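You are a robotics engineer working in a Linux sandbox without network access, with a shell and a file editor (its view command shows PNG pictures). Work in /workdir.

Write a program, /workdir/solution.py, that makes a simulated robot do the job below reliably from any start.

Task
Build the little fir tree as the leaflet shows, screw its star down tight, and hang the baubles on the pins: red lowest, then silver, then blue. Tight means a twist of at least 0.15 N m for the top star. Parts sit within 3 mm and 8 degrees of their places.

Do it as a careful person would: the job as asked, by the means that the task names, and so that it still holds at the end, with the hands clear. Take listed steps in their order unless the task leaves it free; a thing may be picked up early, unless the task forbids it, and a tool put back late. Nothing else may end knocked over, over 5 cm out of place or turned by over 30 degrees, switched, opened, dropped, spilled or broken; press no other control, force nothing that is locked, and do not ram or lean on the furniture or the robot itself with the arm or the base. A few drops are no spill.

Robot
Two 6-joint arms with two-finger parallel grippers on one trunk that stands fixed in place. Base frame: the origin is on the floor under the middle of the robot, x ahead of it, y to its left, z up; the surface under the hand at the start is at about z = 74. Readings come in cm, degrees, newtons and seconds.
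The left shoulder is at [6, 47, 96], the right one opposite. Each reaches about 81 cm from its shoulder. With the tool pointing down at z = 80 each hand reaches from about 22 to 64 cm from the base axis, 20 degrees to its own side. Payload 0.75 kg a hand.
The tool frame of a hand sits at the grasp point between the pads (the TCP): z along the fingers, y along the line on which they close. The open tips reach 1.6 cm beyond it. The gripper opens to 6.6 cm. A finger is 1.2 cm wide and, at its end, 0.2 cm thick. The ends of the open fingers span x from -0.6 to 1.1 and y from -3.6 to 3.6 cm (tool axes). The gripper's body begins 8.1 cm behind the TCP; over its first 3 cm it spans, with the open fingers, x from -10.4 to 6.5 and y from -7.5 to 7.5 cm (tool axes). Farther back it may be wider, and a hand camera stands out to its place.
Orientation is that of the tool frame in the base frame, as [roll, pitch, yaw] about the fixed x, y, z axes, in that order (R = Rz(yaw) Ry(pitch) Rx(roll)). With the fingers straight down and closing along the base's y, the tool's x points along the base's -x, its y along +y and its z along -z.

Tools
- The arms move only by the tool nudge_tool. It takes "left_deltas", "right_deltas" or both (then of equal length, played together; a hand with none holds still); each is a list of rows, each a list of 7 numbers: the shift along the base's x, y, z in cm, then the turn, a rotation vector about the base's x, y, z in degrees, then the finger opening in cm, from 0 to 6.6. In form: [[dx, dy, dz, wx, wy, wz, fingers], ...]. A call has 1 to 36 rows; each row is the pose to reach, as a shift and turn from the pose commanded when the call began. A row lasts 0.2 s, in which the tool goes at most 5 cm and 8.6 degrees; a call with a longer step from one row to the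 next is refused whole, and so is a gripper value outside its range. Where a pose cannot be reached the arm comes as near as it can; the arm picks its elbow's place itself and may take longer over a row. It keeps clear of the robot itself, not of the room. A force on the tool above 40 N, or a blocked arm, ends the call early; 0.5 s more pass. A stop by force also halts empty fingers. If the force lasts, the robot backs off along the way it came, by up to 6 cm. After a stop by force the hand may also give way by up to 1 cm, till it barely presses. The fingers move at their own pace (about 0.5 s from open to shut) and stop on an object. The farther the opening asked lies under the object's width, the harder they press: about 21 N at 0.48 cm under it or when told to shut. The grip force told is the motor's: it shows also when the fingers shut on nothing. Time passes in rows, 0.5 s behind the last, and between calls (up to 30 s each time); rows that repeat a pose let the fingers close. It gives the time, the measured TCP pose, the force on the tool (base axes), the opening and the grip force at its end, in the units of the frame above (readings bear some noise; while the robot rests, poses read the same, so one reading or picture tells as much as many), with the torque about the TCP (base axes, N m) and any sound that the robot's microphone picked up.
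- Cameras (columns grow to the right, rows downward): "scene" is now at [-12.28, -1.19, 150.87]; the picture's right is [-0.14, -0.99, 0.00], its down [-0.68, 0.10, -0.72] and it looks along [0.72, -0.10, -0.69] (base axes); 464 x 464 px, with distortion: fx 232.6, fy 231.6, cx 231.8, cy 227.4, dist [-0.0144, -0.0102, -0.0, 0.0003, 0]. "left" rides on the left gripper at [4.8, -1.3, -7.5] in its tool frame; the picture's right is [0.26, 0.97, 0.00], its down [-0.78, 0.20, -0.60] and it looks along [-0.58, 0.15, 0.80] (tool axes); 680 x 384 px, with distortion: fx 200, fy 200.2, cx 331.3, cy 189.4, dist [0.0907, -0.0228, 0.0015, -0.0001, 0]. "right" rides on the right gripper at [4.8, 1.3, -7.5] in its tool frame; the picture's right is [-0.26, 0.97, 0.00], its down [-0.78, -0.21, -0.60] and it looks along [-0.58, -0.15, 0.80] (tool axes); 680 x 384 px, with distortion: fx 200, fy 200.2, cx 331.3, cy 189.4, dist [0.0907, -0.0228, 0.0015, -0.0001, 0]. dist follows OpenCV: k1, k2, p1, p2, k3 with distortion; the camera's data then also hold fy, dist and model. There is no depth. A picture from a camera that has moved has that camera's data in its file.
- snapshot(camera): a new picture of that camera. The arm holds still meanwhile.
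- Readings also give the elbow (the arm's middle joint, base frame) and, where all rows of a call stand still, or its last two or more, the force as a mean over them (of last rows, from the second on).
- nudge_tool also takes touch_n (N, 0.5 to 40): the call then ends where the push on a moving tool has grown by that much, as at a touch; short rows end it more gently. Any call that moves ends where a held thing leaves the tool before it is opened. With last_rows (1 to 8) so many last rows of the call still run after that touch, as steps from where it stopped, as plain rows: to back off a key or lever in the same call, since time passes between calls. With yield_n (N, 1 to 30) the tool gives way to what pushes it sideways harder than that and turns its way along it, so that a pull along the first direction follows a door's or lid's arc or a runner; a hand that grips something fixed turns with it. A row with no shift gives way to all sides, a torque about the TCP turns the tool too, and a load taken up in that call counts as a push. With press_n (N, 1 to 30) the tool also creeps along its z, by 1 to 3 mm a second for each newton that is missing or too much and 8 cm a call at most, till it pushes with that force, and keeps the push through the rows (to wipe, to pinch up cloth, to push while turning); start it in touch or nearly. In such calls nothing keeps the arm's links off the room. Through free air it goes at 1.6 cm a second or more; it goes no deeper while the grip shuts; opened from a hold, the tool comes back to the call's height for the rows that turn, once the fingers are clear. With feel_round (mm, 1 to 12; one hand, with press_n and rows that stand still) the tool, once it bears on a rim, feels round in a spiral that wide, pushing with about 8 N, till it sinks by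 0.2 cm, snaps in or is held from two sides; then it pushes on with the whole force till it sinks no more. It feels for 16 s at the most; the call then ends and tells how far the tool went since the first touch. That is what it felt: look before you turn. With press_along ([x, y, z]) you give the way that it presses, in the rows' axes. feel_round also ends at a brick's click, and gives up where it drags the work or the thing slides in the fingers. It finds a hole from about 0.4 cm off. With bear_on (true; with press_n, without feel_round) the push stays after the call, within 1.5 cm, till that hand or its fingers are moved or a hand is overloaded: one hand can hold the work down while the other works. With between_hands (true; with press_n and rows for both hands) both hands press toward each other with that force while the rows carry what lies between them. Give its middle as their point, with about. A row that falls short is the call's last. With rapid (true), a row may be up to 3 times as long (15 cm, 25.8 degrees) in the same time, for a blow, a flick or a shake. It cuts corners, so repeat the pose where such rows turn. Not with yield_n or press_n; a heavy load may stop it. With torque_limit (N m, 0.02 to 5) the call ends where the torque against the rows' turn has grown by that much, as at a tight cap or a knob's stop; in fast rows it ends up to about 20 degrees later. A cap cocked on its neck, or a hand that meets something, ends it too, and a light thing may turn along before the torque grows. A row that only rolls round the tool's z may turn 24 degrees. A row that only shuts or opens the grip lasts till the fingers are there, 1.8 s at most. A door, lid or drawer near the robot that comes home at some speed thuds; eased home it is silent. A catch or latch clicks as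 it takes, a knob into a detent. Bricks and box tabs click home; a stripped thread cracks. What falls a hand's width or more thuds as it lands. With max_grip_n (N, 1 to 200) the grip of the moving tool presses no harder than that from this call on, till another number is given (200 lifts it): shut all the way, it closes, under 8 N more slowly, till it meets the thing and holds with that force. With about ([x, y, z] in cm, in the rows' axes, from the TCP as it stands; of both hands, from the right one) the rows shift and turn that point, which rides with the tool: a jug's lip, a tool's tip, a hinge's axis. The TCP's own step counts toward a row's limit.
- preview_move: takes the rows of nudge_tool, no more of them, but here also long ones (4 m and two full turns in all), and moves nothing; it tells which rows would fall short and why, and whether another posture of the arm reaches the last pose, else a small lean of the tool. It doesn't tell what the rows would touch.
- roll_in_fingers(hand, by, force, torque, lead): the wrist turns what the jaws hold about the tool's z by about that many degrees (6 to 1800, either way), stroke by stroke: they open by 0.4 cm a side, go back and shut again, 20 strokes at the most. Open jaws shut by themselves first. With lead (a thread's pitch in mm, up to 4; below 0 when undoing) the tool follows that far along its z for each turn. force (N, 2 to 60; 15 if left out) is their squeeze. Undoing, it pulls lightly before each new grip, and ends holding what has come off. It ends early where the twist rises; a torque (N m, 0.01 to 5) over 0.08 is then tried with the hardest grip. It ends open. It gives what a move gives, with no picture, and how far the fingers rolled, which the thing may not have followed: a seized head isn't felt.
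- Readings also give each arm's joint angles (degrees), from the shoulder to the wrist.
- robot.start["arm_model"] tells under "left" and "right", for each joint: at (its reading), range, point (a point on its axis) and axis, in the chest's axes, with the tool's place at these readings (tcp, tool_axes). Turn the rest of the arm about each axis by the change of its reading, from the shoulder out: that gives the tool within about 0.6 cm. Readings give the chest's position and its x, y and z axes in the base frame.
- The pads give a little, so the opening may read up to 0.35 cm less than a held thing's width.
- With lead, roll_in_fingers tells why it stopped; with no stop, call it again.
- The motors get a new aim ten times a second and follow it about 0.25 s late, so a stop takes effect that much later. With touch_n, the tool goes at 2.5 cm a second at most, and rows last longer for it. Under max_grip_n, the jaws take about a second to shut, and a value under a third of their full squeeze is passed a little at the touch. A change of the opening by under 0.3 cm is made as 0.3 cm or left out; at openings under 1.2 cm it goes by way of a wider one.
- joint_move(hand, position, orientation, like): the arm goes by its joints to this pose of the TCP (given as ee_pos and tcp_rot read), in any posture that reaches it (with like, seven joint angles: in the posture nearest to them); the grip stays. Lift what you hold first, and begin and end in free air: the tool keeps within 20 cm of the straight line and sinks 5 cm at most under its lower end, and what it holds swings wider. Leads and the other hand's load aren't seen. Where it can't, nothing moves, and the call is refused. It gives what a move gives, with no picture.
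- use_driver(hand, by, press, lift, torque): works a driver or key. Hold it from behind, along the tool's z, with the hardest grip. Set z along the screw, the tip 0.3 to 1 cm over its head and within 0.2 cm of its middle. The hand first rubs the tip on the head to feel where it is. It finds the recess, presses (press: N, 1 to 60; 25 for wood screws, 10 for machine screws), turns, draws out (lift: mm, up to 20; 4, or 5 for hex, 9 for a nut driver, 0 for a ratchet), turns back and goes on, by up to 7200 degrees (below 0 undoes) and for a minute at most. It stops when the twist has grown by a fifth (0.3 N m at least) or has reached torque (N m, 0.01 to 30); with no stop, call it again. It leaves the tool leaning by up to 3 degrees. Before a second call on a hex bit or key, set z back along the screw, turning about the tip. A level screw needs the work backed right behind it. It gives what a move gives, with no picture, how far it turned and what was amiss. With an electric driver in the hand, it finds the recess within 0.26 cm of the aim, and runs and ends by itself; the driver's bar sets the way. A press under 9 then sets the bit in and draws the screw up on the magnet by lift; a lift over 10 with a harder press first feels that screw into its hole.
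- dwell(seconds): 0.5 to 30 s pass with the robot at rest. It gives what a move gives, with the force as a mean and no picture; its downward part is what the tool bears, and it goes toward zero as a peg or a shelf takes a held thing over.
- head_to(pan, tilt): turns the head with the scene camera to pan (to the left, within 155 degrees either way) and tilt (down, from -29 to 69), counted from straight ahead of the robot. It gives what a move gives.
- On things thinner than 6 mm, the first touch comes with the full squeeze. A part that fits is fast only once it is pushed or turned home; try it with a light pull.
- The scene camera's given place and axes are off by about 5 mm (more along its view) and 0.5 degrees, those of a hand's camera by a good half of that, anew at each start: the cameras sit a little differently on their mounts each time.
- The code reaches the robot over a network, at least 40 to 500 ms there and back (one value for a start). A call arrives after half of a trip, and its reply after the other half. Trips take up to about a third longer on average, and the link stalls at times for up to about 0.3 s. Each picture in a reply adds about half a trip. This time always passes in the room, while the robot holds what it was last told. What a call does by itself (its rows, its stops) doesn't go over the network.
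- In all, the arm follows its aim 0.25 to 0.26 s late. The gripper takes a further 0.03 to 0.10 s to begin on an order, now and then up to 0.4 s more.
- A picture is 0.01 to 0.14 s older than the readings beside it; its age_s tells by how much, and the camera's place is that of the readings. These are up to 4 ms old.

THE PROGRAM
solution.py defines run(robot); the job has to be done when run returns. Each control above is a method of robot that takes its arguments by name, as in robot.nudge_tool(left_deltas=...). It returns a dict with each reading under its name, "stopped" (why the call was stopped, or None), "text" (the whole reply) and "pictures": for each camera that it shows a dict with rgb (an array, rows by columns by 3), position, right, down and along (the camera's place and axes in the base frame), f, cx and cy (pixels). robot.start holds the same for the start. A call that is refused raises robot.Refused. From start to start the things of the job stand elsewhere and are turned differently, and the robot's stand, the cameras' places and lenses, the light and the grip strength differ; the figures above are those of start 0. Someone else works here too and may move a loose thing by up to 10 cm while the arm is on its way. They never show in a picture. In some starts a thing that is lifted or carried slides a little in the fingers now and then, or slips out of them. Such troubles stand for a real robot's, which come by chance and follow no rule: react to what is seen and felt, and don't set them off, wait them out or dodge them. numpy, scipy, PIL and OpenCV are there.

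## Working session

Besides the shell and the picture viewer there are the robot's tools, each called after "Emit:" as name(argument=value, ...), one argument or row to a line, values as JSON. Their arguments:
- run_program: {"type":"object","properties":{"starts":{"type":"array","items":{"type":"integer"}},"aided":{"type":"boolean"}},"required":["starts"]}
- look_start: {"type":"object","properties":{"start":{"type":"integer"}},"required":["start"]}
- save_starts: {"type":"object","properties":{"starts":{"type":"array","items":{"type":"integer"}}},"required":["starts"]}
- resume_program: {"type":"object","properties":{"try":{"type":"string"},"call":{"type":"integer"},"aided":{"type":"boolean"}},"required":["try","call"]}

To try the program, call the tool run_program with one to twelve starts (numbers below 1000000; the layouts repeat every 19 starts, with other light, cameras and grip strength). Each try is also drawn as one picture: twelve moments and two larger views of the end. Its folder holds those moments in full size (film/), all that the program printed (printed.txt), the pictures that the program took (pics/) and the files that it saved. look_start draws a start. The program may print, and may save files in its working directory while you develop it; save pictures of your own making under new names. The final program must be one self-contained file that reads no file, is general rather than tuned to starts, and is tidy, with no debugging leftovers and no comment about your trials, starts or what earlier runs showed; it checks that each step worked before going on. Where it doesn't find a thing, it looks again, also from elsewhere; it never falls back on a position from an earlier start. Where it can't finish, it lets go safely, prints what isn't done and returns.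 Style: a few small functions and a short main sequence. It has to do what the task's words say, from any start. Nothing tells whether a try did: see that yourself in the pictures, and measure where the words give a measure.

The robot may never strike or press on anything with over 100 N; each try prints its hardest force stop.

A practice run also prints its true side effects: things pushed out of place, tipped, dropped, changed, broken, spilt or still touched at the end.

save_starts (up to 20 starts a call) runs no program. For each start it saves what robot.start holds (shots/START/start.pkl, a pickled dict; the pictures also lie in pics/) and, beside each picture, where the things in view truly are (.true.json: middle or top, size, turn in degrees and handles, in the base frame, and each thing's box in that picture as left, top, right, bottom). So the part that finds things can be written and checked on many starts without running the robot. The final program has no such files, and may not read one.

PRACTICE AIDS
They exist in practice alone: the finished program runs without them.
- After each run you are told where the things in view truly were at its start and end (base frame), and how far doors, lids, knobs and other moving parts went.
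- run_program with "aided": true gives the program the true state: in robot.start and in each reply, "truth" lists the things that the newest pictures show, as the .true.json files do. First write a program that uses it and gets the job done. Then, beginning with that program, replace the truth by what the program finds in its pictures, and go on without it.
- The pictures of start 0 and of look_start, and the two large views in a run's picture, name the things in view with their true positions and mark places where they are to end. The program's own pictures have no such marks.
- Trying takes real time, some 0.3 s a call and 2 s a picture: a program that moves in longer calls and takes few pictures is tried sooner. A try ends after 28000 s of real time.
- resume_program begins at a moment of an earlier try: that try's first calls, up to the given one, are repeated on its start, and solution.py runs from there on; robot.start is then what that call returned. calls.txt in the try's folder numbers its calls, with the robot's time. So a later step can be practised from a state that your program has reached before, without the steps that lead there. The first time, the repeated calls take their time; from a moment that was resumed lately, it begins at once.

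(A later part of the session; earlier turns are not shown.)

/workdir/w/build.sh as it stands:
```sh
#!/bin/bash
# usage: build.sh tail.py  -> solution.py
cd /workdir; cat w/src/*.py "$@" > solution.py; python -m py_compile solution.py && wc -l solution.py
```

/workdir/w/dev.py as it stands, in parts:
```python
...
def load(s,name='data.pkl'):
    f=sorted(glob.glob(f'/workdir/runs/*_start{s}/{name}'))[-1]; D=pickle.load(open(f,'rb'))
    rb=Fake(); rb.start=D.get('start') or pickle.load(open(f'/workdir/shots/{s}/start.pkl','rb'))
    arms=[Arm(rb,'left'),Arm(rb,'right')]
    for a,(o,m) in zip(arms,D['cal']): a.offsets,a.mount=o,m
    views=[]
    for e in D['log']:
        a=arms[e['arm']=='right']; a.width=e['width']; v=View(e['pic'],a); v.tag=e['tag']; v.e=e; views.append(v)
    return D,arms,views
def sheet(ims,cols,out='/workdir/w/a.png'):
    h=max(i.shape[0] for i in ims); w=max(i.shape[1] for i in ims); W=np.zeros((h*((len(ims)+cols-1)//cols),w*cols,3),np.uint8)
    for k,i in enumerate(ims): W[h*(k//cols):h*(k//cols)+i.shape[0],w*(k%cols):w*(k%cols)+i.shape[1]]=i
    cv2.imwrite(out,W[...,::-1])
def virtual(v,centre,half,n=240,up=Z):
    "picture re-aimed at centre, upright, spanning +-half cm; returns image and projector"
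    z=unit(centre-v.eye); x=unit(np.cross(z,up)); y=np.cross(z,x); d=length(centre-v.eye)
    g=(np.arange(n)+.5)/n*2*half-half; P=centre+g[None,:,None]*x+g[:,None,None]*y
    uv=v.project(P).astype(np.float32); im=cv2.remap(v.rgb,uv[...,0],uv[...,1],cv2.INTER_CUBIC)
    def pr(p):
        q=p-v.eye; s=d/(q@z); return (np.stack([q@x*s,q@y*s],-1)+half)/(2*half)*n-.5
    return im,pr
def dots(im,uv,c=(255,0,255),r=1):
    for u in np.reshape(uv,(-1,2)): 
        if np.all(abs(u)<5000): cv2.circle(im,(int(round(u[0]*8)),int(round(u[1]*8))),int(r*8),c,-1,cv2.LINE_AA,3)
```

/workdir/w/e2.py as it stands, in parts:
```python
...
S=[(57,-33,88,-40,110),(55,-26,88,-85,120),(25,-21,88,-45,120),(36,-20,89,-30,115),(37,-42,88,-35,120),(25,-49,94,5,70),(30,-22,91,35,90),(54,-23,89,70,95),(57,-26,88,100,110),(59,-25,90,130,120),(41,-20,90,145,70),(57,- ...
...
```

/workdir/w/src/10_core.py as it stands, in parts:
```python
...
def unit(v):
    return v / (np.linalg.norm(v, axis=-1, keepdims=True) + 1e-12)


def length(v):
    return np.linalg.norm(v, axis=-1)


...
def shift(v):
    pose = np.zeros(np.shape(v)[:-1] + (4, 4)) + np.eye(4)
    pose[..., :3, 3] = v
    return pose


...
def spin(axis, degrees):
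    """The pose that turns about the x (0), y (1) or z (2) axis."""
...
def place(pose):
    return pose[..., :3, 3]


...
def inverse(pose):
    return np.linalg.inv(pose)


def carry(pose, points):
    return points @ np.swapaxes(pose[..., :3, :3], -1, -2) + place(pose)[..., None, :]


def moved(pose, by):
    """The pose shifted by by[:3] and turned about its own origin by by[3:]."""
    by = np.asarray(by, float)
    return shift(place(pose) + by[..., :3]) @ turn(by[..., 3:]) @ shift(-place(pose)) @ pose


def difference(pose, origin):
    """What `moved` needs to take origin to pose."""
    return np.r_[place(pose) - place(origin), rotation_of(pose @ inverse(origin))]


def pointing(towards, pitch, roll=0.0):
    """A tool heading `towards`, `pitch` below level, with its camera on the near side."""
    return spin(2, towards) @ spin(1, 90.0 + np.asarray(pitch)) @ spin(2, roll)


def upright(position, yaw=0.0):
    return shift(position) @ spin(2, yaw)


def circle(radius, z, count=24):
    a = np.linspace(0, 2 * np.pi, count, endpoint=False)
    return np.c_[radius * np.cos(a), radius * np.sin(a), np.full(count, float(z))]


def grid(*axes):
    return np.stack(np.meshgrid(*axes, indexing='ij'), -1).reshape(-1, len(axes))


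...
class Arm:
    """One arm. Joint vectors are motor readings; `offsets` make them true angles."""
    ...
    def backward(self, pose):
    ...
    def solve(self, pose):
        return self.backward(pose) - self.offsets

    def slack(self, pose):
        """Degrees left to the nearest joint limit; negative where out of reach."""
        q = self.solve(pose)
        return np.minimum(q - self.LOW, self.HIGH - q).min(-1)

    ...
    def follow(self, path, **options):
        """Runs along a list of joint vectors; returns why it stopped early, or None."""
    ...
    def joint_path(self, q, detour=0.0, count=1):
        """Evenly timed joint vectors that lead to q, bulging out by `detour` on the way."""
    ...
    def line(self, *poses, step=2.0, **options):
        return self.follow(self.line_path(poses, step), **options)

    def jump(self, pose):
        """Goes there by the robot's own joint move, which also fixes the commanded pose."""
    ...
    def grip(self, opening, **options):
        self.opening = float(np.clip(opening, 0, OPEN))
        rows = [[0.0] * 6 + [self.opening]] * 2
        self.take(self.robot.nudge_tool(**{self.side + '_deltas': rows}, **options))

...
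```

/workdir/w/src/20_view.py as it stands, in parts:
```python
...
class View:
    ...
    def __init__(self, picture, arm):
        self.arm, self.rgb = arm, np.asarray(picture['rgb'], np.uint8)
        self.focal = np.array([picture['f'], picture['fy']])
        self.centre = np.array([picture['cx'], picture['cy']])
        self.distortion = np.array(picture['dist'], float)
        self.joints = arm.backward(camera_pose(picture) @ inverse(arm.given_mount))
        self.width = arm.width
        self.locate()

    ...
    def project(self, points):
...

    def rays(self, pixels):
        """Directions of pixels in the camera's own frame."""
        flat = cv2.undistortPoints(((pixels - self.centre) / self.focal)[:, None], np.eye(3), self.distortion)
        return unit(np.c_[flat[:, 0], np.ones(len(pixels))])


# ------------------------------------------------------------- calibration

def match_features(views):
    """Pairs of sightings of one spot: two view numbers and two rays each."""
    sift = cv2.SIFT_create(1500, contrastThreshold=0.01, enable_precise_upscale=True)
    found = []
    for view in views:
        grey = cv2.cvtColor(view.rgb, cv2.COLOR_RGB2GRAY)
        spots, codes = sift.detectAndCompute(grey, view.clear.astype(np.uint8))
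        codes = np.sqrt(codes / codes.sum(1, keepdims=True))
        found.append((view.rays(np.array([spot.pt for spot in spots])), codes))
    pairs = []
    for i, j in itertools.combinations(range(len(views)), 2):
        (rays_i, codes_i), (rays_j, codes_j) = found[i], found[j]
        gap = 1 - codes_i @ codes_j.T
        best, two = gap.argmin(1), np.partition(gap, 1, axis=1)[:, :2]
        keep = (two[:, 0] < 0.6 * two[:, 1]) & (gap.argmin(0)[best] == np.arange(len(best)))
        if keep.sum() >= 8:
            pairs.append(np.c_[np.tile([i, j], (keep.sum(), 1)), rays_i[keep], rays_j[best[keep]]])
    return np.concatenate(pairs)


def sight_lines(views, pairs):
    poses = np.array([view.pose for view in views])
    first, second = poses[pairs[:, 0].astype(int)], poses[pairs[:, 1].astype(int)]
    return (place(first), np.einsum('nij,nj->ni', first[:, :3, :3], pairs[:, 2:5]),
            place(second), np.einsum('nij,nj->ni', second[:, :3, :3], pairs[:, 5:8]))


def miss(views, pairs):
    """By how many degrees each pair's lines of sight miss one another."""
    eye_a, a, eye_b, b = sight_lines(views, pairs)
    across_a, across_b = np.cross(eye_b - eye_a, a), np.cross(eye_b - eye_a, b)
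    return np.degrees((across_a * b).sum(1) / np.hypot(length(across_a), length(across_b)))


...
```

View /workdir/w/a.png

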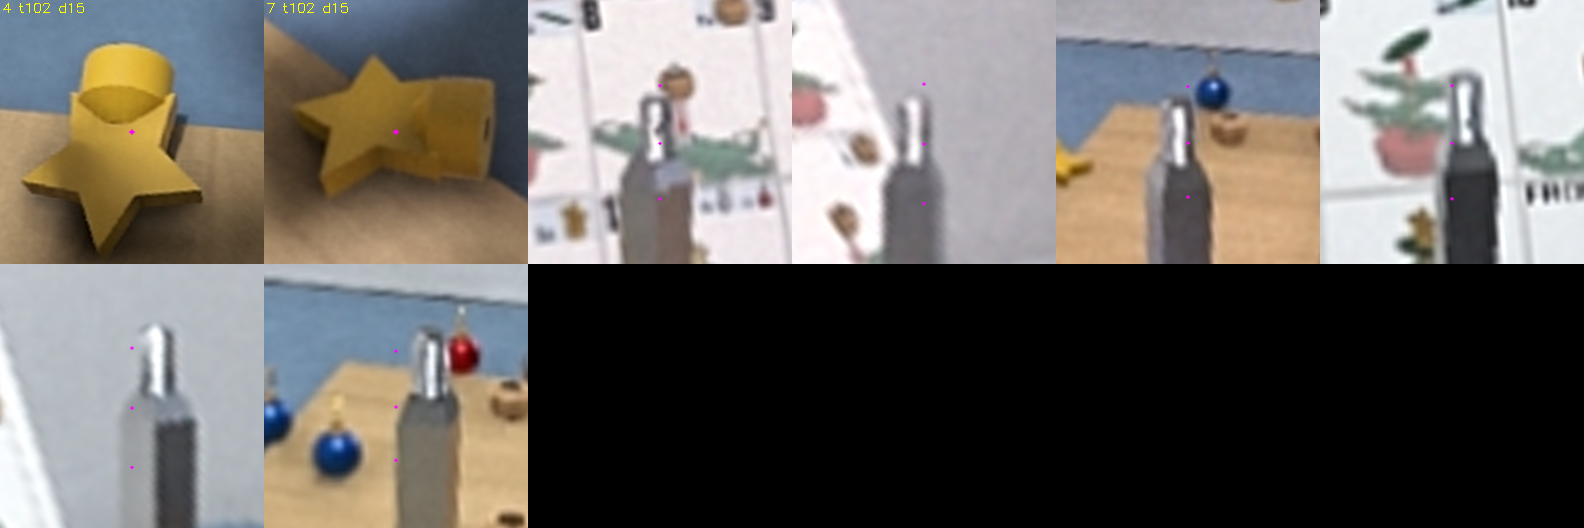

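```bash
cd /workdir && cat > w/src/30_shapes.py <<'EOF'
# ------------------------------------------------------------------ shapes
# A shape is a list of edge samples. A row holds a point, the edge's direction, the
# normals of the two faces that meet there, a radius (for round bodies) and a weight.

def edges(points, directions, face=0.0, other=0.0, radius=0.0, weight=1.0):
    rows = np.zeros((len(points), 14))
    rows[:, 0:3], rows[:, 3:6], rows[:, 6:9], rows[:, 9:12] = points, unit(directions), face, other
    rows[:, 12], rows[:, 13] = radius, weight
    return rows


def between(a, b, spacing):
    count = max(1, int(round(length(np.subtract(b, a)) / spacing)))
    return a + np.outer((np.arange(count) + 0.5) / count, np.subtract(b, a))


def rod(a, b, radius, spacing=0.3):
    points = between(a, b, spacing)
    return np.concatenate([edges(points, np.subtract(b, a), radius=r) for r in (radius, -radius)])


def ball(radius, count=40):
    return edges(np.zeros((count, 3)), directions(count), radius=radius)


def directions(count):
    """Evenly spread unit vectors."""
    k = np.arange(count)
    z = 1 - (2 * k + 1) / count
    return np.c_[np.sqrt(1 - z * z) * np.cos(2.39996 * k), np.sqrt(1 - z * z) * np.sin(2.39996 * k), z]


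def rim(radius, z, rise, other_rise, count=20, weight=1.0):
    """A circular edge between two faces whose normals rise by so many degrees."""
    out = circle(1, 0, count)
    faces = [out * np.cos(a) + Z * np.sin(a) for a in np.radians([rise, other_rise])]
    return edges(circle(radius, z, count), np.cross(Z, out), *faces, weight=weight)


def contour(corners, z, up, spacing, walls=True, weight=1.0):
    """The edges of a level face, given anticlockwise; `up` is 1 or -1."""
    corners = np.c_[corners, np.full(len(corners), z)]
    sides = zip(corners, np.roll(corners, -1, 0))
    return np.concatenate([edges(between(a, b, spacing), b - a, up * Z, unit(np.cross(b - a, Z)) if walls else up * Z,
                                 weight=weight) for a, b in sides])


def slab(corners, low, high, spacing):
    return np.r_[contour(corners, high, 1, spacing), contour(corners, low, -1, spacing)]


def posed(shape, pose):
    vectors = shape[:, 3:12].reshape(-1, 3) @ pose[:3, :3].T
    return np.c_[carry(pose, shape[:, :3]), vectors.reshape(-1, 9), shape[:, 12:]]


def mirrored(half):
    """A full outline from its first quarter."""
    right = np.r_[np.array(half) * [1, -1], np.array(half)[::-1]]
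    return np.r_[right, -right]


def outline(shape, poses, eye):
    """Where the edges show from `eye`: points, directions across and along them, and weights."""
    sight = unit(carry(inverse(poses), eye[None]) - shape[:, :3])
    facing = np.maximum((sight * shape[:, 6:9]).sum(-1), (sight * shape[:, 9:12]).sum(-1))
    weights = shape[:, 13] * ((facing > 0.05) | (shape[:, 12] != 0))
    across = unit(np.cross(shape[:, 3:6], sight))
    axes = np.swapaxes(poses[..., :3, :3], -1, -2)
    points = carry(poses, shape[:, :3] + shape[:, 12:13] * across)
    return points, across @ axes, np.cross(sight, across) @ axes, weights


def evidence(shape, poses, views, blur=0):
    """How well the pictures show the shape at each pose (up to 1), and how many views of it that rests on."""
    total, count = 0.0, 0.0
    for view in views:
        points, _, along, weights = outline(shape, poses, view.eye)
        pixels = view.project(points)
        run = unit(view.project(points + 0.05 * along) - pixels)
        found = sample(view.edge_map(blur), pixels)
        weights = weights * found[..., 2] * np.minimum(1, 20 / length(points - view.eye)) ** 2
        match = found[..., 0] * (run[..., 1] ** 2 - run[..., 0] ** 2) - found[..., 1] * 2 * run[..., 0] * run[..., 1]
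        total, count = total + (weights * match).sum(-1), count + weights.sum(-1)
    whole = 0.6 * shape[:, 13].sum()
    return total / (count + 0.4 * whole), count / whole


def edge_offsets(shape, pose, view, reach):
    """For each edge in sight: its point, the way across it, how far that way it is seen, and a weight."""
    points, across, along, weights = outline(shape, pose, view.eye)
    pixel = length(points - view.eye) / view.focal[0]
    steps = np.maximum(reach, 1.8 * pixel)[:, None] * np.linspace(-1.5, 1.5, 25)
    probes = points[:, None] + steps[..., None] * across[:, None]
    colours = sum(sample(view.colours, view.project(probes + (k * pixel[:, None] * along)[:, None])) for k in (-1, 0, 1)) / 3
    slope = length(colours[:, 2:, :3] - colours[:, :-2, :3]) * (colours[:, 2:, 3] * colours[:, :-2, 3] > 0.99)
    slope *= (pixel / (steps[:, 2] - steps[:, 0]))[:, None] / (colours[:, 10:15, :3].mean((1, 2))[:, None] + 25)
    inner = slope[:, 1:-1]
    peaks = (inner > slope[:, :-2]) & (inner >= slope[:, 2:]) & (slope[:, :-2] * slope[:, 2:] > 0)
    merit = peaks * inner / (inner + 0.06) * np.exp(-np.linspace(-1.25, 1.25, 21) ** 2)
    row, best = np.arange(len(points)), merit.argmax(1)
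    before, top, after = (slope[row, best + k] for k in range(3))
    fine = 0.5 * (after - before) / np.maximum(2 * top - before - after, 1e-6)
    offsets = steps[row, best + 2] + fine * (steps[:, 1] - steps[:, 0])
    weights = weights * merit[row, best] ** 2 / pixel ** 2
    keep = weights > 0
    return points[keep], across[keep], offsets[keep], weights[keep]


def fit(shape, pose, views, spread=(1, 1, 1, 30, 30, 30), reach=0.5, rounds=10):
    """Moves the pose until the shape's edges lie on those in the pictures, within about `spread` of the guess."""
    guess, stiffness = pose, np.asarray(spread, float) ** -2.0
    for tolerance in np.geomspace(reach, 0.08, rounds):
        points, across, offsets, weights = map(np.concatenate, zip(*[edge_offsets(shape, pose, view, tolerance) for view in views]))
        slopes = np.c_[across, np.radians(np.cross(points - place(pose), across))]
        strain, step = difference(pose, guess), np.zeros(6)
        for scale in (1.0, 0.5, 0.35):
            trust = 0.2 * weights / (1 + ((offsets - slopes @ step) / (scale * tolerance)) ** 2)
            step = np.linalg.solve(slopes.T @ (slopes * trust[:, None]) + np.diag(stiffness),
                                   slopes.T @ (trust * offsets) - stiffness * strain)
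        pose = moved(pose, step)
    return pose


EOF
python - <<'EOF'
s=open('/workdir/w/src/20_view.py').read()
old=s[s.index("    def rays(self"):s.index("# ------------------------------------------------------------- calibration")]
new='''    def rays(self, pixels):
        """Directions of pixels in the camera's own frame."""
        flat = cv2.undistortPoints(((pixels - self.centre) / self.focal)[:, None], np.eye(3), self.distortion)
        return unit(np.c_[flat[:, 0], np.ones(len(pixels))])

    def sees(self, points):
        return sample(self.clear, self.project(points)) > 0

    @property
    def colours(self):
        """The smoothed picture, with a fourth channel that is 1 where the fingers don't hide it."""
        if 'colours' not in self.maps:
            self.maps['colours'] = np.dstack([cv2.GaussianBlur(np.float32(self.rgb), (0, 0), 0.6), self.clear])
        return self.maps['colours']

    def edge_map(self, blur):
        """Edge strength as a vector at twice the edge normal's angle; the third channel marks clear pixels."""
        if blur not in self.maps:
            rgb = cv2.GaussianBlur(np.float32(self.rgb), (0, 0), 0.8)
            level = cv2.blur(rgb.mean(2), (5, 5)) + 25
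            dx, dy = (cv2.Sobel(rgb, -1, k, 1 - k) / 8 for k in (1, 0))
            xx, xy, yy = ((a * b).sum(2) for a, b in ((dx, dx), (dx, dy), (dy, dy)))
            field = np.dstack([xx - yy, 2 * xy]) * (self.clear / (xx + yy + (0.05 * level) ** 2))[..., None]
            self.maps[blur] = np.dstack([cv2.GaussianBlur(field, (0, 0), blur) if blur else field, self.clear])
        return self.maps[blur]


def sample(image, pixels):
    """The image's values at these pixels; 0 outside it."""
    flat = np.float32(pixels).reshape(-1, 2)
    padded = np.resize(flat, (len(flat) // 512 + 1, 512, 2))
    values = cv2.remap(image, padded, None, cv2.INTER_LINEAR)
    return values.reshape((-1,) + image.shape[2:])[:len(flat)].reshape(pixels.shape[:-1] + image.shape[2:])


'''
s=s.replace(old,new).replace("        self.width = arm.width\n","        self.width, self.maps = arm.width, {}\n")
open('/workdir/w/src/20_view.py','w').write(s)
s=open('/workdir/w/dev.py').read()
s=s.replace("    return D,arms,views","""    if not hasattr(views[0],'clear'):
      for a in arms:
        g=np.array([cv2.cvtColor(v.rgb,cv2.COLOR_RGB2GRAY) for v in views if v.arm is a and v.tag in('survey','post')])
        m=cv2.dilate((np.percentile(g,75,axis=0)<75).astype(np.uint8),np.ones((7,7)))==0
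        for v in views:
            if v.arm is a: v.clear=m.astype(np.uint8)
    return D,arms,views""")
s+='''
def show(shape,pose,v,half=3,n=264,label=None):
    im,pr=virtual(v,place(pose),half,n); p,_,_,w=outline(shape,pose,v.eye); dots(im,pr(p[w>0]),r=.9)
    if label: cv2.putText(im,label,(2,12),0,.42,(255,255,0))
    return im
def near(views,c,n=4,far=40):
    return sorted([v for v in views if v.sees(c) and length(v.eye-c)<far],key=lambda v:length(v.eye-c))[:n]
'''
open('/workdir/w/dev.py','w').write(s)
EOF
cat > w/t.py <<'EOF'
exec(open('/workdir/w/dev.py').read())
def bead(R=1.25,r=.9,h=.9,k=.5,hole=.65):
    return np.concatenate([rod(-k*Z,k*Z,R)]+[np.r_[rim(hole,s*h,s*90,s*90,16,1.5),rim(r,s*h,s*90,s*40,weight=.6),rim(R,s*k,s*40,0,weight=.8)] for s in (1,-1)])
def bough(L,pins,hole=.475,knee=.6,kw=1.25,a=.72,b=.79,aw=.8,pz=-.05,pr=.15):
    tip=np.array([[b*L,0],[a*L,-aw],[L-.15,-.5],[L-.15,.5],[a*L,aw]])
    end=contour(tip,.5,1,.4,False)
    if pins: end=np.r_[end,rod([L+.2,0,pz+.06],[L+1.7,0,pz+.5],pr,.4)]
    return np.r_[slab(mirrored([[1.4,1.5],[knee*L,kw],[L,.6]]),-.5,.5,.8),contour(mirrored([[hole,hole]]),.5,1,.25,False),end,posed(end,spin(2,180))]
LL={'longest bough':10.5,'long bough':8.9,'medium bough':7.3,'short bough':5.5,'shortest bough':3.7}
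if __name__=='__main__':
  for s in range(19):
    D,arms,views=load(s); E={0:[],1:[]}
    for t in D['truth']:
        c=np.array(t['centre'])
        if t['tilt'] not in (0,180): continue
        if 'bead' in t['name']: sh=bead()
        elif 'bauble' in t['name']: sh=ball(1.3); c=c-[0,0,1.0]
        elif 'bough' in t['name']: sh=bough(LL[t['name']],LL[t['name']]>6); c[2]=t['foot_top_z'][0]+.5
        else: continue
        k=int('bough' not in t['name']); vs=near([v for v in views if v.arm is arms[k]],c,6)
        T=fit(sh,upright(c,t['yaw']),vs); E[k].append(np.r_[place(T)-c,evidence(sh,T,vs)[0]])
    print(s,*[(np.median(E[k],0),np.std(E[k],0)[:3]) for k in E],arms[0].offsets[:3],arms[1].offsets[:3],sep=' ')
EOF
cp w/t.py w/models0.py; time python w/t.py | sed 's/array//g'
```

```text
0 (([ 0.02, -0.25,  0.04,  0.71]), ([0.02, 0.04, 0.01])) (([-0.29, -0.13, -0.09,  0.55]), ([0.11, 0.08, 0.19])) [-0.04 -0.   -0.21] [-0.14  0.22 -0.38]
1 (([ 0.08,  0.03, -0.18,  0.75]), ([0.01, 0.03, 0.04])) (([ 0.2 , -0.04, -0.23,  0.63]), ([0.06, 0.02, 0.08])) [-0.08  0.22  0.1 ] [ 1.62  0.77 -0.71]
2 (([-0.13,  0.09, -0.22,  0.76]), ([0.03, 0.06, 0.04])) (([ 0.1 ,  0.06, -0.17,  0.7 ]), ([0.03, 0.04, 0.06])) [-0.51  0.2   0.17] [ 0.9   0.48 -0.13]
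3 (([-0.18, -0.18,  0.27,  0.76]), ([0.01, 0.08, 0.05])) (([-0.41, -0.23,  0.27,  0.66]), ([0.05, 0.06, 0.19])) [ 1.6  -0.12 -0.38] [ 0.21 -0.12 -0.28]
4 (([ 0.1 ,  0.03, -0.21,  0.12]), ([0.04, 0.1 , 0.08])) (([-0.2 ,  0.07, -0.17,  0.35]), ([0.25, 0.08, 0.07])) [-0.6   0.34 -0.1 ] [0.34 0.2  0.18]
5 (([0.05, 0.36, 0.13, 0.74]), ([0.01, 0.04, 0.02])) (([0.37, 0.06, 0.01, 0.21]), ([0.22, 0.08, 0.1 ])) [-0.22 -0.04 -0.22] [-0.18 -0.09 -0.28]
6 (([-0.08,  0.07, -0.03,  0.08]), ([0.03, 0.16, 0.07])) (([-0.09, -0.27,  0.01,  0.33]), ([0.1 , 0.13, 0.13])) [ 1.77  0.13 -0.  ] [-0.76  0.11 -0.25]
7 (([ 0.01, -0.05, -0.09,  0.09]), ([0.03, 0.07, 0.05])) (([ 0.36, -0.19, -0.03,  0.38]), ([0.11, 0.13, 0.11])) [-1.33  0.03 -0.08] [-1.88 -0.13  0.1 ]
8 (([-0.06,  0.  ,  0.04,  0.1 ]), ([0.12, 0.08, 0.14])) (([-0.02,  0.02,  0.02,  0.04]), ([0.06, 0.17, 0.12])) [ 2.68  0.66 -0.82] [-1.32  0.08 -0.24]
9 (([ 0.1 , -0.17,  0.05,  0.17]), ([0.1 , 0.03, 0.16])) (([ 0.29, -0.3 , -0.25,  0.67]), ([0.07, 0.06, 0.05])) [-0.54  0.34 -0.07] [-1.27  0.15 -0.01]
10 (([0.2 , 0.14, 0.04, 0.68]), ([0.01, 0.03, 0.01])) (([0.13, 0.12, 0.16, 0.7 ]), ([0.03, 0.03, 0.07])) [-0.08 -0.12  0.05] [-0.88 -0.03 -0.31]
11 (([ 0.12, -0.09, -0.06,  0.13]), ([0.06, 0.1 , 0.04])) (([ 0.06, -0.19, -0.01,  0.3 ]), ([0.12, 0.07, 0.15])) [ 0.47 -0.06 -0.19] [ 1.76  0.59 -0.56]
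12 (([ 0.28, -0.04, -0.12,  0.71]), ([0.03, 0.08, 0.01])) (([ 0.43,  0.05, -0.02,  0.64]), ([0.09, 0.02, 0.03])) [-2.12 -0.25  0.19] [-0.03  0.17 -0.15]
13 (([ 0.37, -0.13, -0.13,  0.72]), ([0.01, 0.01, 0.02])) (([ 0.26, -0.07, -0.17,  0.7 ]), ([0.04, 0.03, 0.04])) [-0.49  0.17 -0.12] [-0.14  0.37 -0.19]
14 (([ 0.19, -0.  ,  0.13,  0.73]), ([0.02, 0.04, 0.03])) (([ 0.28, -0.04,  0.12,  0.66]), ([0.03, 0.02, 0.04])) [-0.45 -0.04 -0.36] [ 0.71  0.01 -0.18]
15 (([-0.12,  0.04, -0.08,  0.74]), ([0.01, 0.01, 0.01])) (([ 0.11,  0.06, -0.09,  0.69]), ([0.05, 0.03, 0.04])) [-0.59  0.04  0.05] [ 0.33  0.2  -0.14]
16 (([ 0.32, -0.09, -0.03,  0.76]), ([0.02, 0.02, 0.01])) (([ 0.19, -0.12, -0.16,  0.68]), ([0.01, 0.01, 0.05])) [-0.49 -0.1   0.19] [0.68 0.1  0.07]
17 (([-0.19,  0.22,  0.09,  0.37]), ([0.13, 0.3 , 0.21])) (([ 0.12,  0.11, -0.04,  0.27]), ([0.09, 0.09, 0.13])) [-0.93 -0.07 -0.72] [ 2.2  -0.17 -0.58]
18 (([0.15, 0.05, 0.05, 0.71]), ([0.03, 0.06, 0.04])) (([ 0.47,  0.12, -0.04,  0.63]), ([0.03, 0.1 , 0.19])) [-1.   -0.32  0.16] [ 0.69 -0.12  0.1 ]
real	0m30.576s
user	0m30.053s
sys	0m0.614s
```

```bash
cd /workdir && cat > w/t.py <<'EOF'
exec(open('/workdir/w/dev.py').read())
ims=[]
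for s in (4,6,8,17,9,11,2,5):
    D,arms,views=load(s)
    for v in (views[6],[v for v in views if v.arm is arms[1]][6]):
        im=v.rgb.copy(); im[v.clear==0,0]=120; ims.append(cv2.resize(im,(408,230),interpolation=cv2.INTER_AREA))
sheet(ims,4)
EOF
python w/t.py
```

```text
(no output)
```

View /workdir/w/a.png

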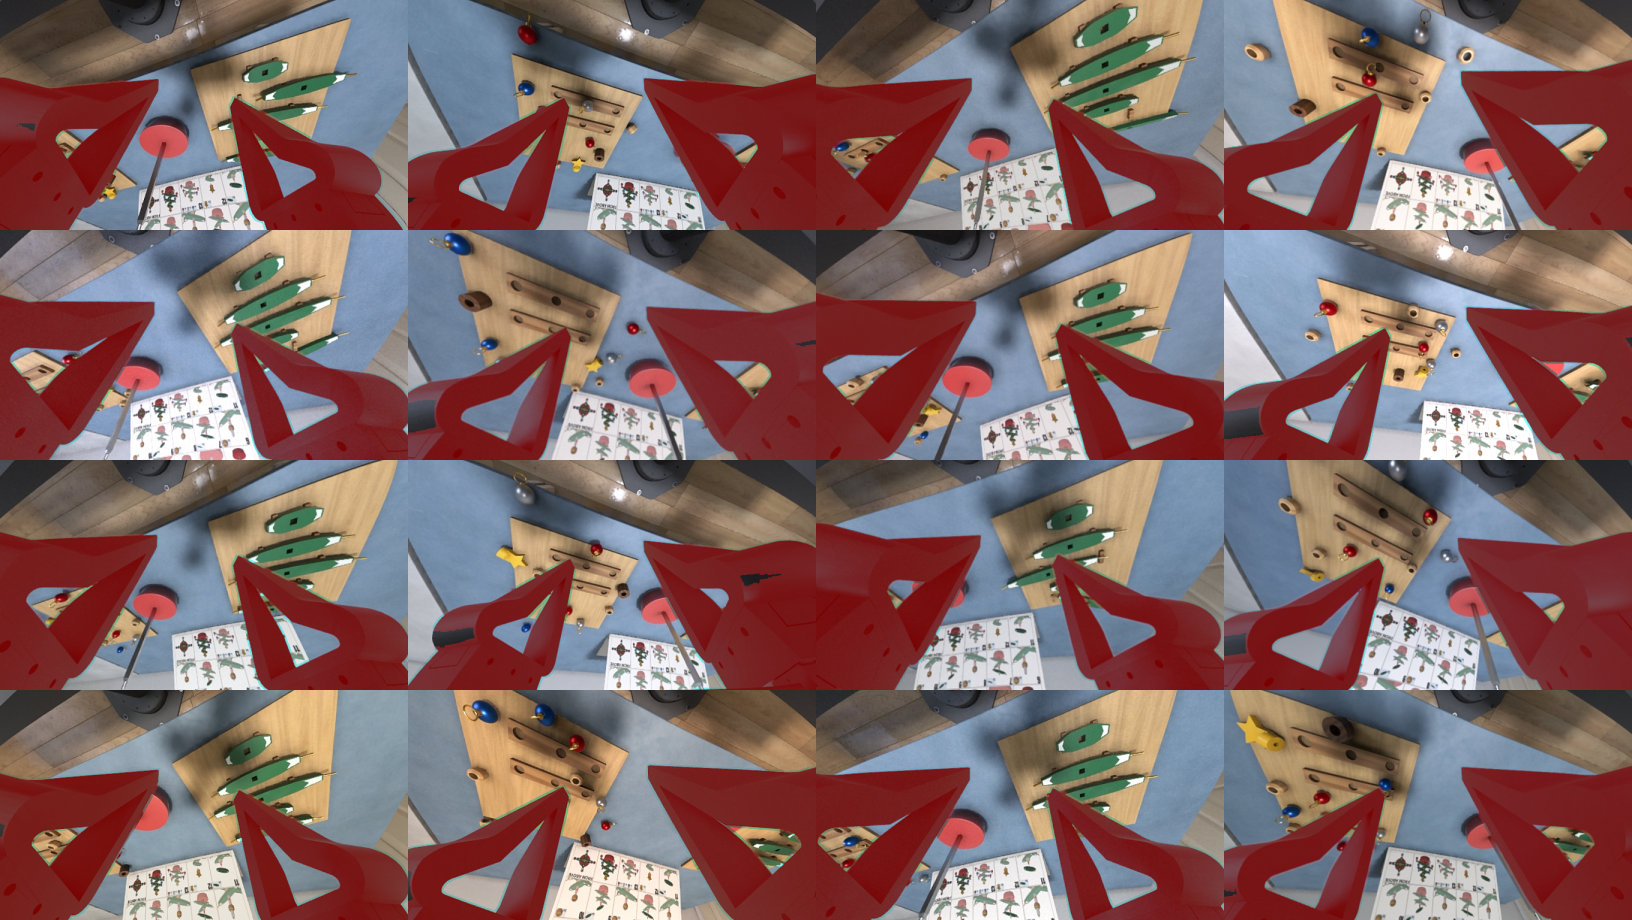

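```bash
cd /workdir && cat > w/t.py <<'EOF'
exec(open('/workdir/w/dev.py').read())
exec(open('/workdir/w/models0.py').read().split("if __name__")[0])
ims=[]
for s in (4,8,2):
    D,arms,views=load(s)
    print(np.median(abs(miss([v for v in views if v.tag in('survey','post')],D['pairs']))))
    t=[t for t in D['truth'] if t['name']=='short bough'][0]; c=np.array(t['centre']); sh=bough(5.5,0)
    vs=near([v for v in views if v.arm is arms[0]],c,6); T=fit(sh,upright(c,t['yaw']),vs)
    ims+=[show(sh,T,v,6,label='%.2f'%evidence(sh,T,[v])[0]) for v in vs]
sheet(ims,6)
EOF
python w/t.py
```

```text
0.03540851487994804
0.0401748317722792
0.0384982267914507
```

View /workdir/w/a.png

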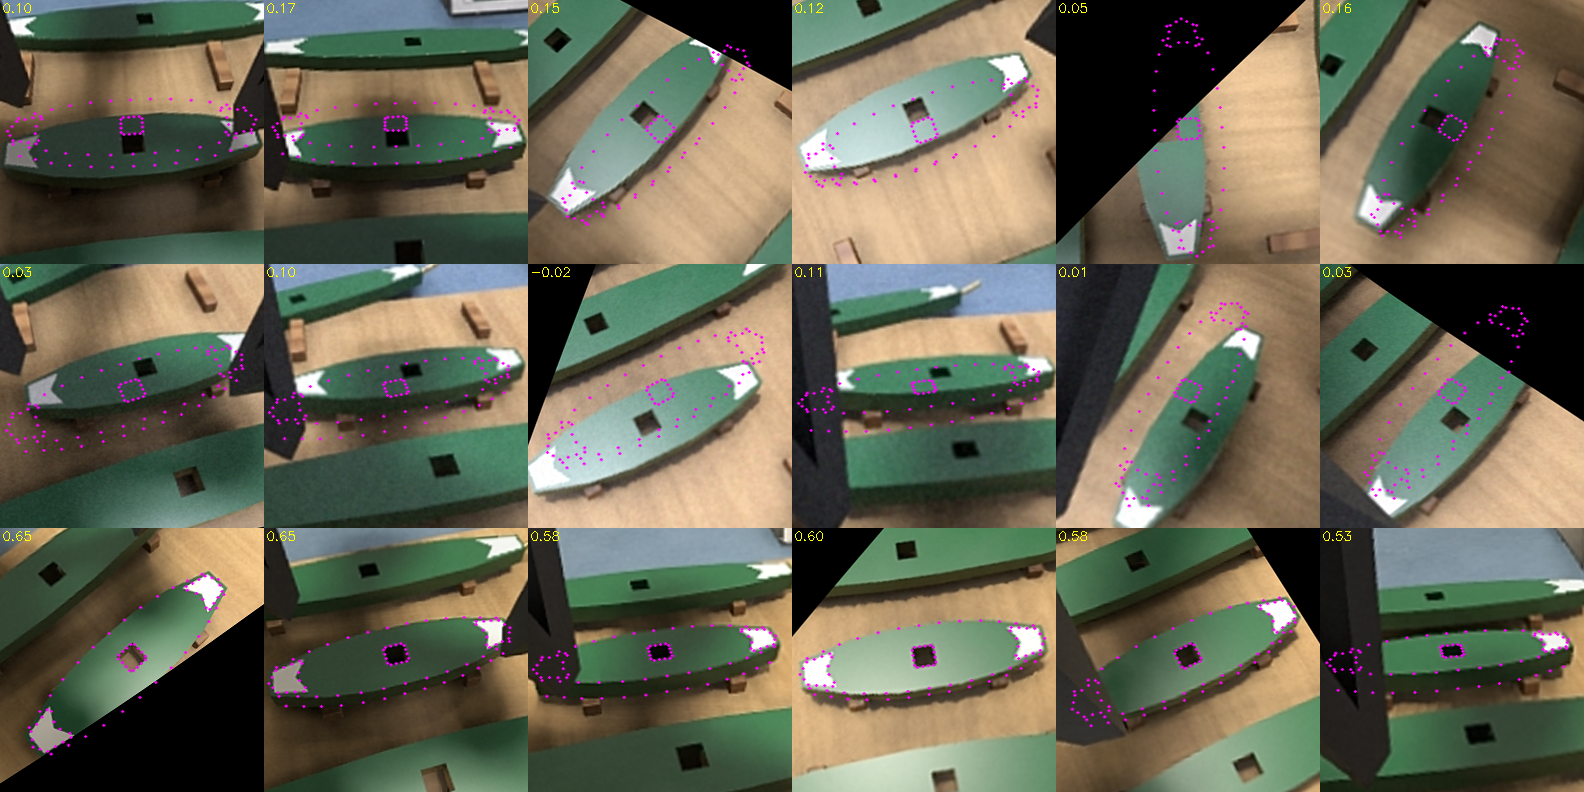

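```bash
cd /workdir && cat > w/t.py <<'EOF'
exec(open('/workdir/w/dev.py').read())
exec(open('/workdir/w/models0.py').read().split("if __name__")[0])
G=grid(np.arange(-1.8,1.81,.3),np.arange(-1.8,1.81,.3),np.arange(-.9,.91,.3))
out={}
for s in range(19):
    D,arms,views=load(s); A=[];B=[];K=[]
    for t in D['truth']:
        c=np.array(t['centre'])
        if t['tilt'] not in (0,180): continue
        if 'bead' in t['name']: sh=bead()
        elif 'bauble' in t['name']: sh=ball(1.3); c=c-[0,0,1.0]
        elif 'bough' in t['name']: sh=bough(LL[t['name']],LL[t['name']]>6); c[2]=t['foot_top_z'][0]+.5
        else: continue
        k=int('bough' not in t['name']); vs=near([v for v in views if v.arm is arms[k]],c,6)
        P=upright(c+G,t['yaw']); T=P[evidence(sh[::2],P,vs[:4],2)[0].argmax()]
        T=fit(sh,T,vs)
        if evidence(sh,T,vs)[0]>.5: A.append(c); B.append(place(T)); K.append(k)
    A,B,K=map(np.array,(A,B,K)); c0=np.array([0,0,75.])
    r=least_squares(lambda x:(carry(moved(shift(c0),x),A-c0)-B).ravel(),np.zeros(6),loss='soft_l1',f_scale=.1)
    res=r.fun.reshape(-1,3); out[s]=moved(shift(c0),r.x)@shift(-c0)
    print(s,'L',(B-A)[K==0].mean(0),'R',(B-A)[K==1].mean(0),'rigid',r.x,'res',res[K==0].mean(0),res[K==1].mean(0),res.std(0))
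pickle.dump(out,open('w/rigid.pkl','wb'))
EOF
time python w/t.py | sed 's/array//g'
```

```text
0 L [ 0.02 -0.27  0.04] R [-0.4  -0.25  0.02] rigid [-0.14  0.07  0.02  0.01 -0.01 -0.43] res [-0.    0.03 -0.01] [-0.   -0.02  0.  ] [0.03 0.05 0.02]
1 L [ 0.08  0.03 -0.17] R [ 0.2  -0.04 -0.22] rigid [ 0.14 -0.1   0.07  0.07  0.37  0.12] res [-0.01 -0.04  0.01] [ 0.01  0.03 -0.01] [0.03 0.04 0.04]
2 L [-0.14  0.1  -0.23] R [ 0.11  0.05 -0.17] rigid [-0.02 -0.1   0.06 -0.02  0.37  0.24] res [-0.   -0.01 -0.  ] [0.   0.01 0.  ] [0.03 0.03 0.02]
3 L [-0.18 -0.15  0.26] R [-0.42 -0.23  0.31] rigid [-0.31 -0.04  0.09 -0.05 -0.26 -0.22] res [-0.01 -0.06 -0.  ] [0.   0.02 0.  ] [0.02 0.05 0.03]
4 L [-0.87  0.21 -0.21] R [-0.5   0.31 -0.2 ] rigid [-0.7  -0.03 -0.   -0.03  0.22  0.32] res [-0.    0.04  0.  ] [ 0.   -0.03 -0.  ] [0.01 0.04 0.01]
5 L [0.05 0.36 0.13] R [0.62 0.35 0.15] rigid [ 0.32 -0.01  0.02  0.01 -0.14  0.44] res [ 0.01 -0.06 -0.  ] [-0.01  0.04 -0.  ] [0.01 0.06 0.02]
6 L [ 0.95 -0.63 -0.09] R [-0.13 -0.61  0.04] rigid [ 0.37  0.08 -0.06 -0.13 -0.06 -0.98] res [0. 0. 0.] [-0. -0. -0.] [0.02 0.02 0.02]
7 L [ 1.01 -0.32 -0.09] R [ 0.57 -0.18 -0.07] rigid [ 0.78  0.03 -0.24 -0.03 -0.2  -0.4 ] res [ 0.02  0.05 -0.01] [-0.03 -0.1   0.01] [0.06 0.14 0.05]
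8 L [ 1.02 -0.71 -0.01] R [-0.38 -0.86  0.11] rigid [ 0.28  0.31  0.23 -0.12  0.21 -1.3 ] res [-0.01 -0.    0.01] [ 0.01  0.02 -0.  ] [0.03 0.06 0.04]
9 L [ 0.77 -0.25 -0.28] R [ 0.28 -0.3  -0.24] rigid [ 0.5   0.1   0.03 -0.06  0.34 -0.44] res [-0.01 -0.01 -0.  ] [0.   0.01 0.  ] [0.03 0.04 0.02]
10 L [0.2  0.15 0.04] R [0.13 0.12 0.18] rigid [ 0.16  0.18 -0.12 -0.1  -0.32 -0.07] res [ 0.01 -0.01  0.  ] [-0.    0.01 -0.  ] [0.02 0.03 0.03]
11 L [ 0.83 -0.07  0.13] R [ 0.43 -0.49 -0.05] rigid [ 0.63 -0.1   0.24  0.17  0.24 -0.37] res [ 0.01 -0.32  0.02] [-0.    0.08 -0.  ] [0.06 0.2  0.06]
12 L [ 0.26 -0.07 -0.12] R [ 0.44  0.05 -0.02] rigid [ 0.36 -0.14  0.01 -0.1   0.08  0.17] res [-0.    0.06  0.  ] [ 0.   -0.03 -0.  ] [0.02 0.06 0.02]
13 L [ 0.37 -0.14 -0.13] R [ 0.25 -0.06 -0.16] rigid [ 0.28 -0.    0.03  0.02  0.24 -0.12] res [-0.    0.05  0.  ] [ 0.   -0.03 -0.  ] [0.02 0.05 0.01]
14 L [0.18 0.   0.13] R [ 0.28 -0.05  0.13] rigid [ 0.25 -0.08  0.01  0.03 -0.15  0.06] res [ 0.02 -0.04  0.  ] [-0.01  0.02 -0.  ] [0.03 0.05 0.03]
15 L [-0.12  0.04 -0.08] R [ 0.11  0.06 -0.09] rigid [-0.02 -0.11  0.01  0.    0.12  0.22] res [0. 0. 0.] [ 0. -0. -0.] [0.02 0.01 0.03]
16 L [ 0.32 -0.08 -0.03] R [ 0.2  -0.12 -0.14] rigid [ 0.27 -0.01  0.05  0.09  0.16 -0.11] res [-0.   -0.02 -0.  ] [0.   0.01 0.  ] [0.01 0.03 0.02]
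17 L [-0.53  0.54  0.4 ] R [0.48 0.44 0.45] rigid [ 0.06 -0.3   0.09 -0.03 -0.41  0.95] res [-0.01 -0.05  0.01] [ 0.    0.03 -0.01] [0.03 0.05 0.03]
18 L [0.14 0.08 0.05] R [ 0.49  0.13 -0.02] rigid [ 0.31 -0.11 -0.21  0.06 -0.32  0.3 ] res [-0.    0.02 -0.  ] [ 0.01 -0.02  0.  ] [0.03 0.05 0.03]
real	0m58.964s
user	0m58.175s
sys	0m0.666s
```

```bash
cd /workdir
cat > w/t.py <<'EOF'
exec(open('/workdir/w/dev.py').read())
RG=pickle.load(open('w/rigid.pkl','rb')); ims=[]
for s in (0,3,13,17):
    D,arms,views=load(s)
    gx,gy=np.arange(80,18,-1/12),np.arange(62,-62,-1/12); Yy,Xx=np.meshgrid(gy,gx); P=carry(RG[s],np.stack([Xx,Yy,np.full_like(Xx,74.8)],-1))
    acc=0;W=0
    for v in views:
        if v.tag not in('survey','post'): continue
        c=sample(v.colours,v.project(P)); d=v.eye-P; w=(c[...,3]>.99)*(d[...,2]/length(d))**8/length(d)**2
        acc=acc+c[...,:3]*w[...,None]; W=W+w
    im=np.uint8(acc/(W[...,None]+1e-12))
    for y in range(-60,61,10): cv2.putText(im,str(y),((62-y)*12-8,12),0,.4,(255,255,0))
    for x in range(20,80,10): cv2.putText(im,'-'+str(x),(0,(80-x)*12+4),0,.4,(255,255,0))
    ims.append(cv2.resize(im,None,fx=.66,fy=.66,interpolation=cv2.INTER_AREA))
sheet(ims,2)
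EOF
time python w/t.py | sed 's/array//g'
```

```text
real	0m22.390s
user	0m21.858s
sys	0m0.985s
```

View /workdir/w/a.png

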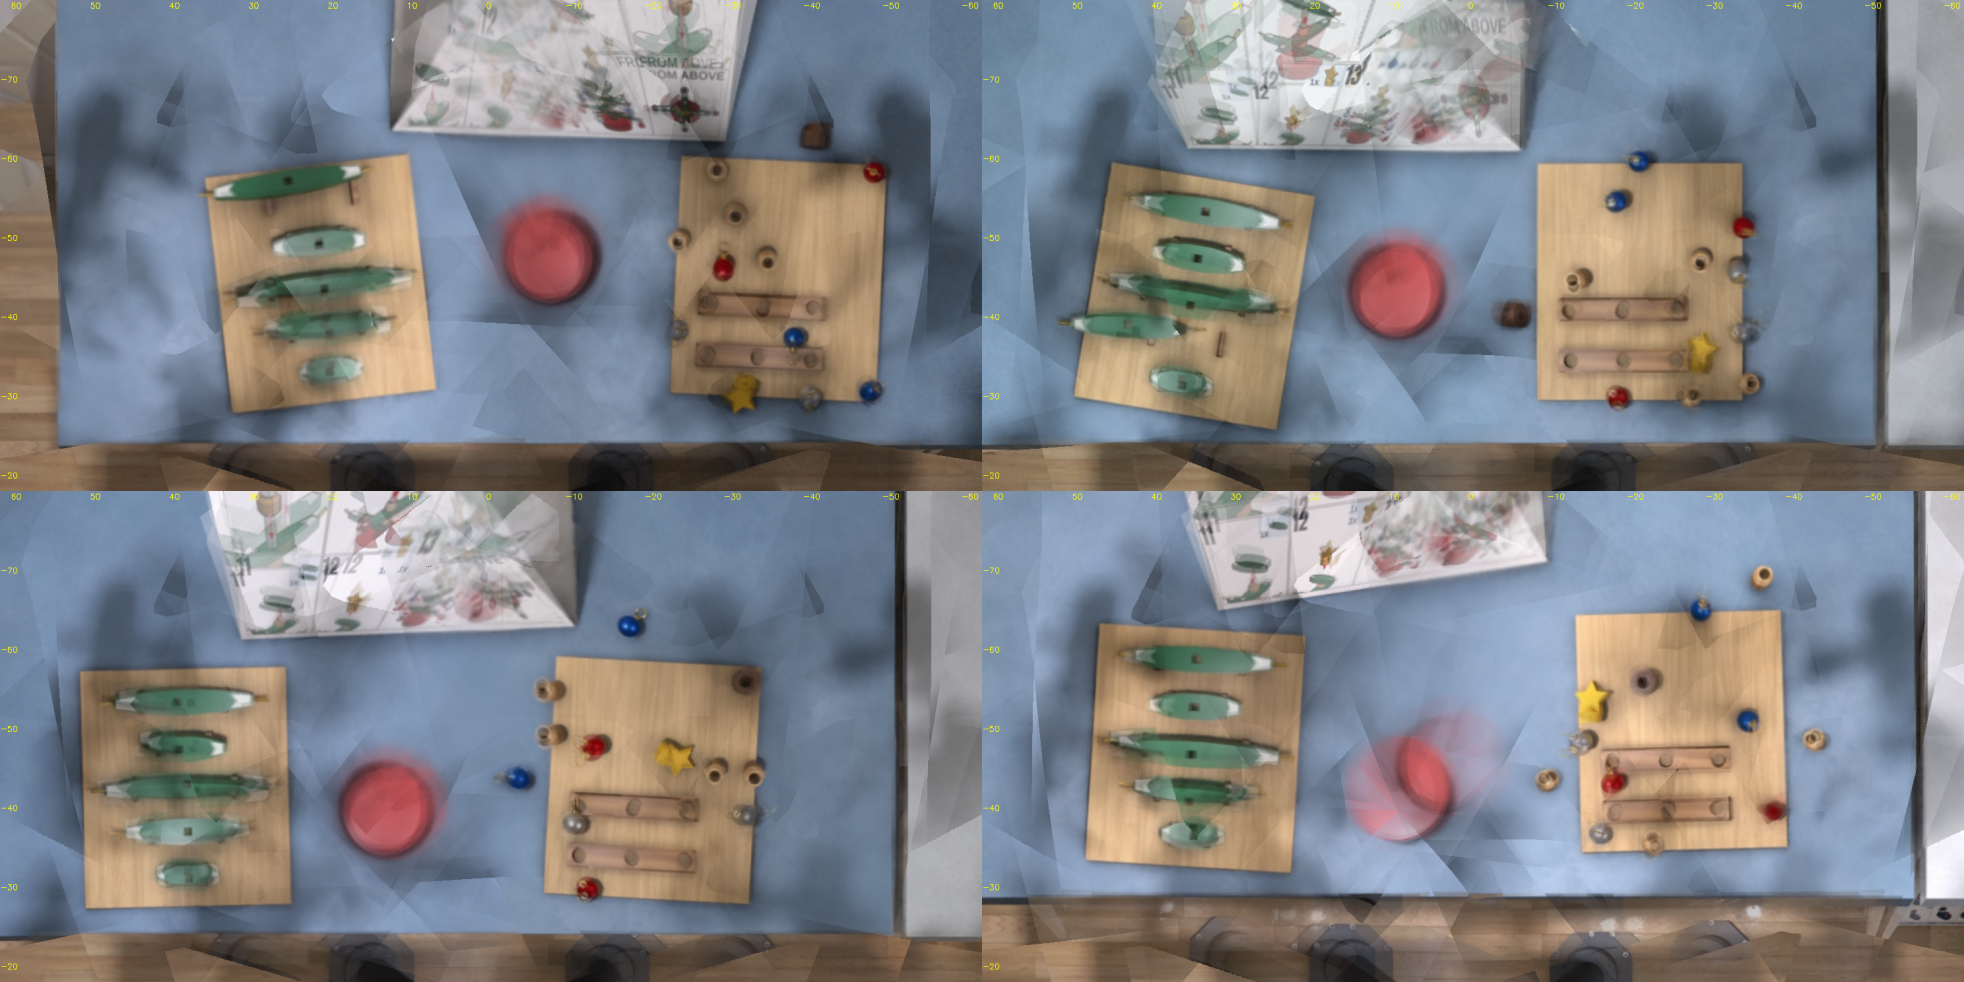

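```bash
cd /workdir
cat > w/mkcal.py <<'EOF'
exec(open('/workdir/w/dev.py').read())
out={}
for s in range(19):
    D=pickle.load(open(sorted(glob.glob(f'/workdir/runs/01[34]_start{s}/data.pkl'))[-1],'rb'))
    st=pickle.load(open(f'/workdir/shots/{s}/start.pkl','rb'))
    out[tuple(np.round(st['left_ee_pos'],0).tolist())]=[(o.round(3).tolist(),m.round(6).tolist()) for o,m in D['cal']]
open('/workdir/w/cal.py','w').write('CAL=%r\n'%out+'''
def known_cal(robot,arms):
    k=min(CAL,key=lambda k:length(np.subtract(k,robot.start['left_ee_pos'])))
    for a,(o,m) in zip(arms,CAL[k]): a.offsets,a.mount=np.array(o),np.array(m)
''')
EOF
python w/mkcal.py
cat > w/e3.py <<'EOF'
import pickle,time
warnings.simplefilter('ignore')
np.set_printoptions(precision=2, suppress=True, linewidth=200)
def run(robot):
    log=[]; arms=L,R=[Arm(robot,'left'),Arm(robot,'right')]; known_cal(robot,arms)
    def park(a): return shift([30,30*a.sign,106])@pointing(-20*a.sign,85)
    for a in arms: a.jump(park(a))
    def snap(a,tag):
        p=robot.snapshot(camera=a.side)['pictures'][a.side]
        log.append(dict(arm=a.side,tag=tag,pic=p,width=a.width,goal=a.goal,joints=a.joints,other=arms[a is arms[0]].joints,ow=arms[a is arms[0]].width))
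    def go(a,T):
        p=a.joint_path(a.solve(T)); why=a.follow(np.r_[p,p[-1:]])
        if why: print('stop',why)
    C=np.array([35,-12,94.])
    def cam(h,p,d,z):
        return shift(C+[0,0,z])@pointing(h,p)@shift([0,0,-d])@inverse(shift([4.8,-1.3,-7.5])@spin(1,-16))
    go(R,shift(C)@pointing(50,90))
    for T in (cam(-40,25,21,4),cam(-45,30,15,0)):
      print(L.slack(T),L.solve(T)); go(L,T)
      for w in (6.6,2.5):
        R.grip(w)
        for h in range(-100,201,30):
            if T[2,3]<99 and w==6.6 and not -10<h<110: continue
            go(R,shift(C)@pointing(h,90)); snap(L,'side')
    go(L,park(L))
    go(R,shift([38,-25,100])@pointing(20,55)); go(L,shift([38,25,100])@pointing(-20,55))
    for w in (6.6,5,4,3,2.5,2,1,0):
        for a in arms: a.grip(w); a.grip(w); snap(a,'own')
        print(w,R.width,L.width)
    # settling
    R.grip(6.6); rng=np.random.default_rng(0); S=[]
    for k in range(8):
        T=shift([34,-4,96]+rng.normal(size=3)*2)@pointing(58+rng.normal()*30,rng.uniform(50,80)); go(R,shift(rng.normal(size=3)*3+[0,0,3])@T); R.line(T,step=1.0); q=R.solve(T)
        for j in range(4):
            S.append((k,j,q,R.joints,R.backward(R.aim))); print(k,j,difference(R.pose,T),R.joints-q,R.force)
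            if j==0: R.grip(6.6)
            elif j==1: R.follow([q,q])
            elif j==2: T=shift([0,0,-.8])@T; R.line(T,step=.2); q=R.solve(T)
    pickle.dump(dict(log=log,S=S,cal=[(a.offsets,a.mount) for a in arms]),open('geo.pkl','wb'))
EOF
w/build.sh w/cal.py w/e3.py
```

```text
592 solution.py
```

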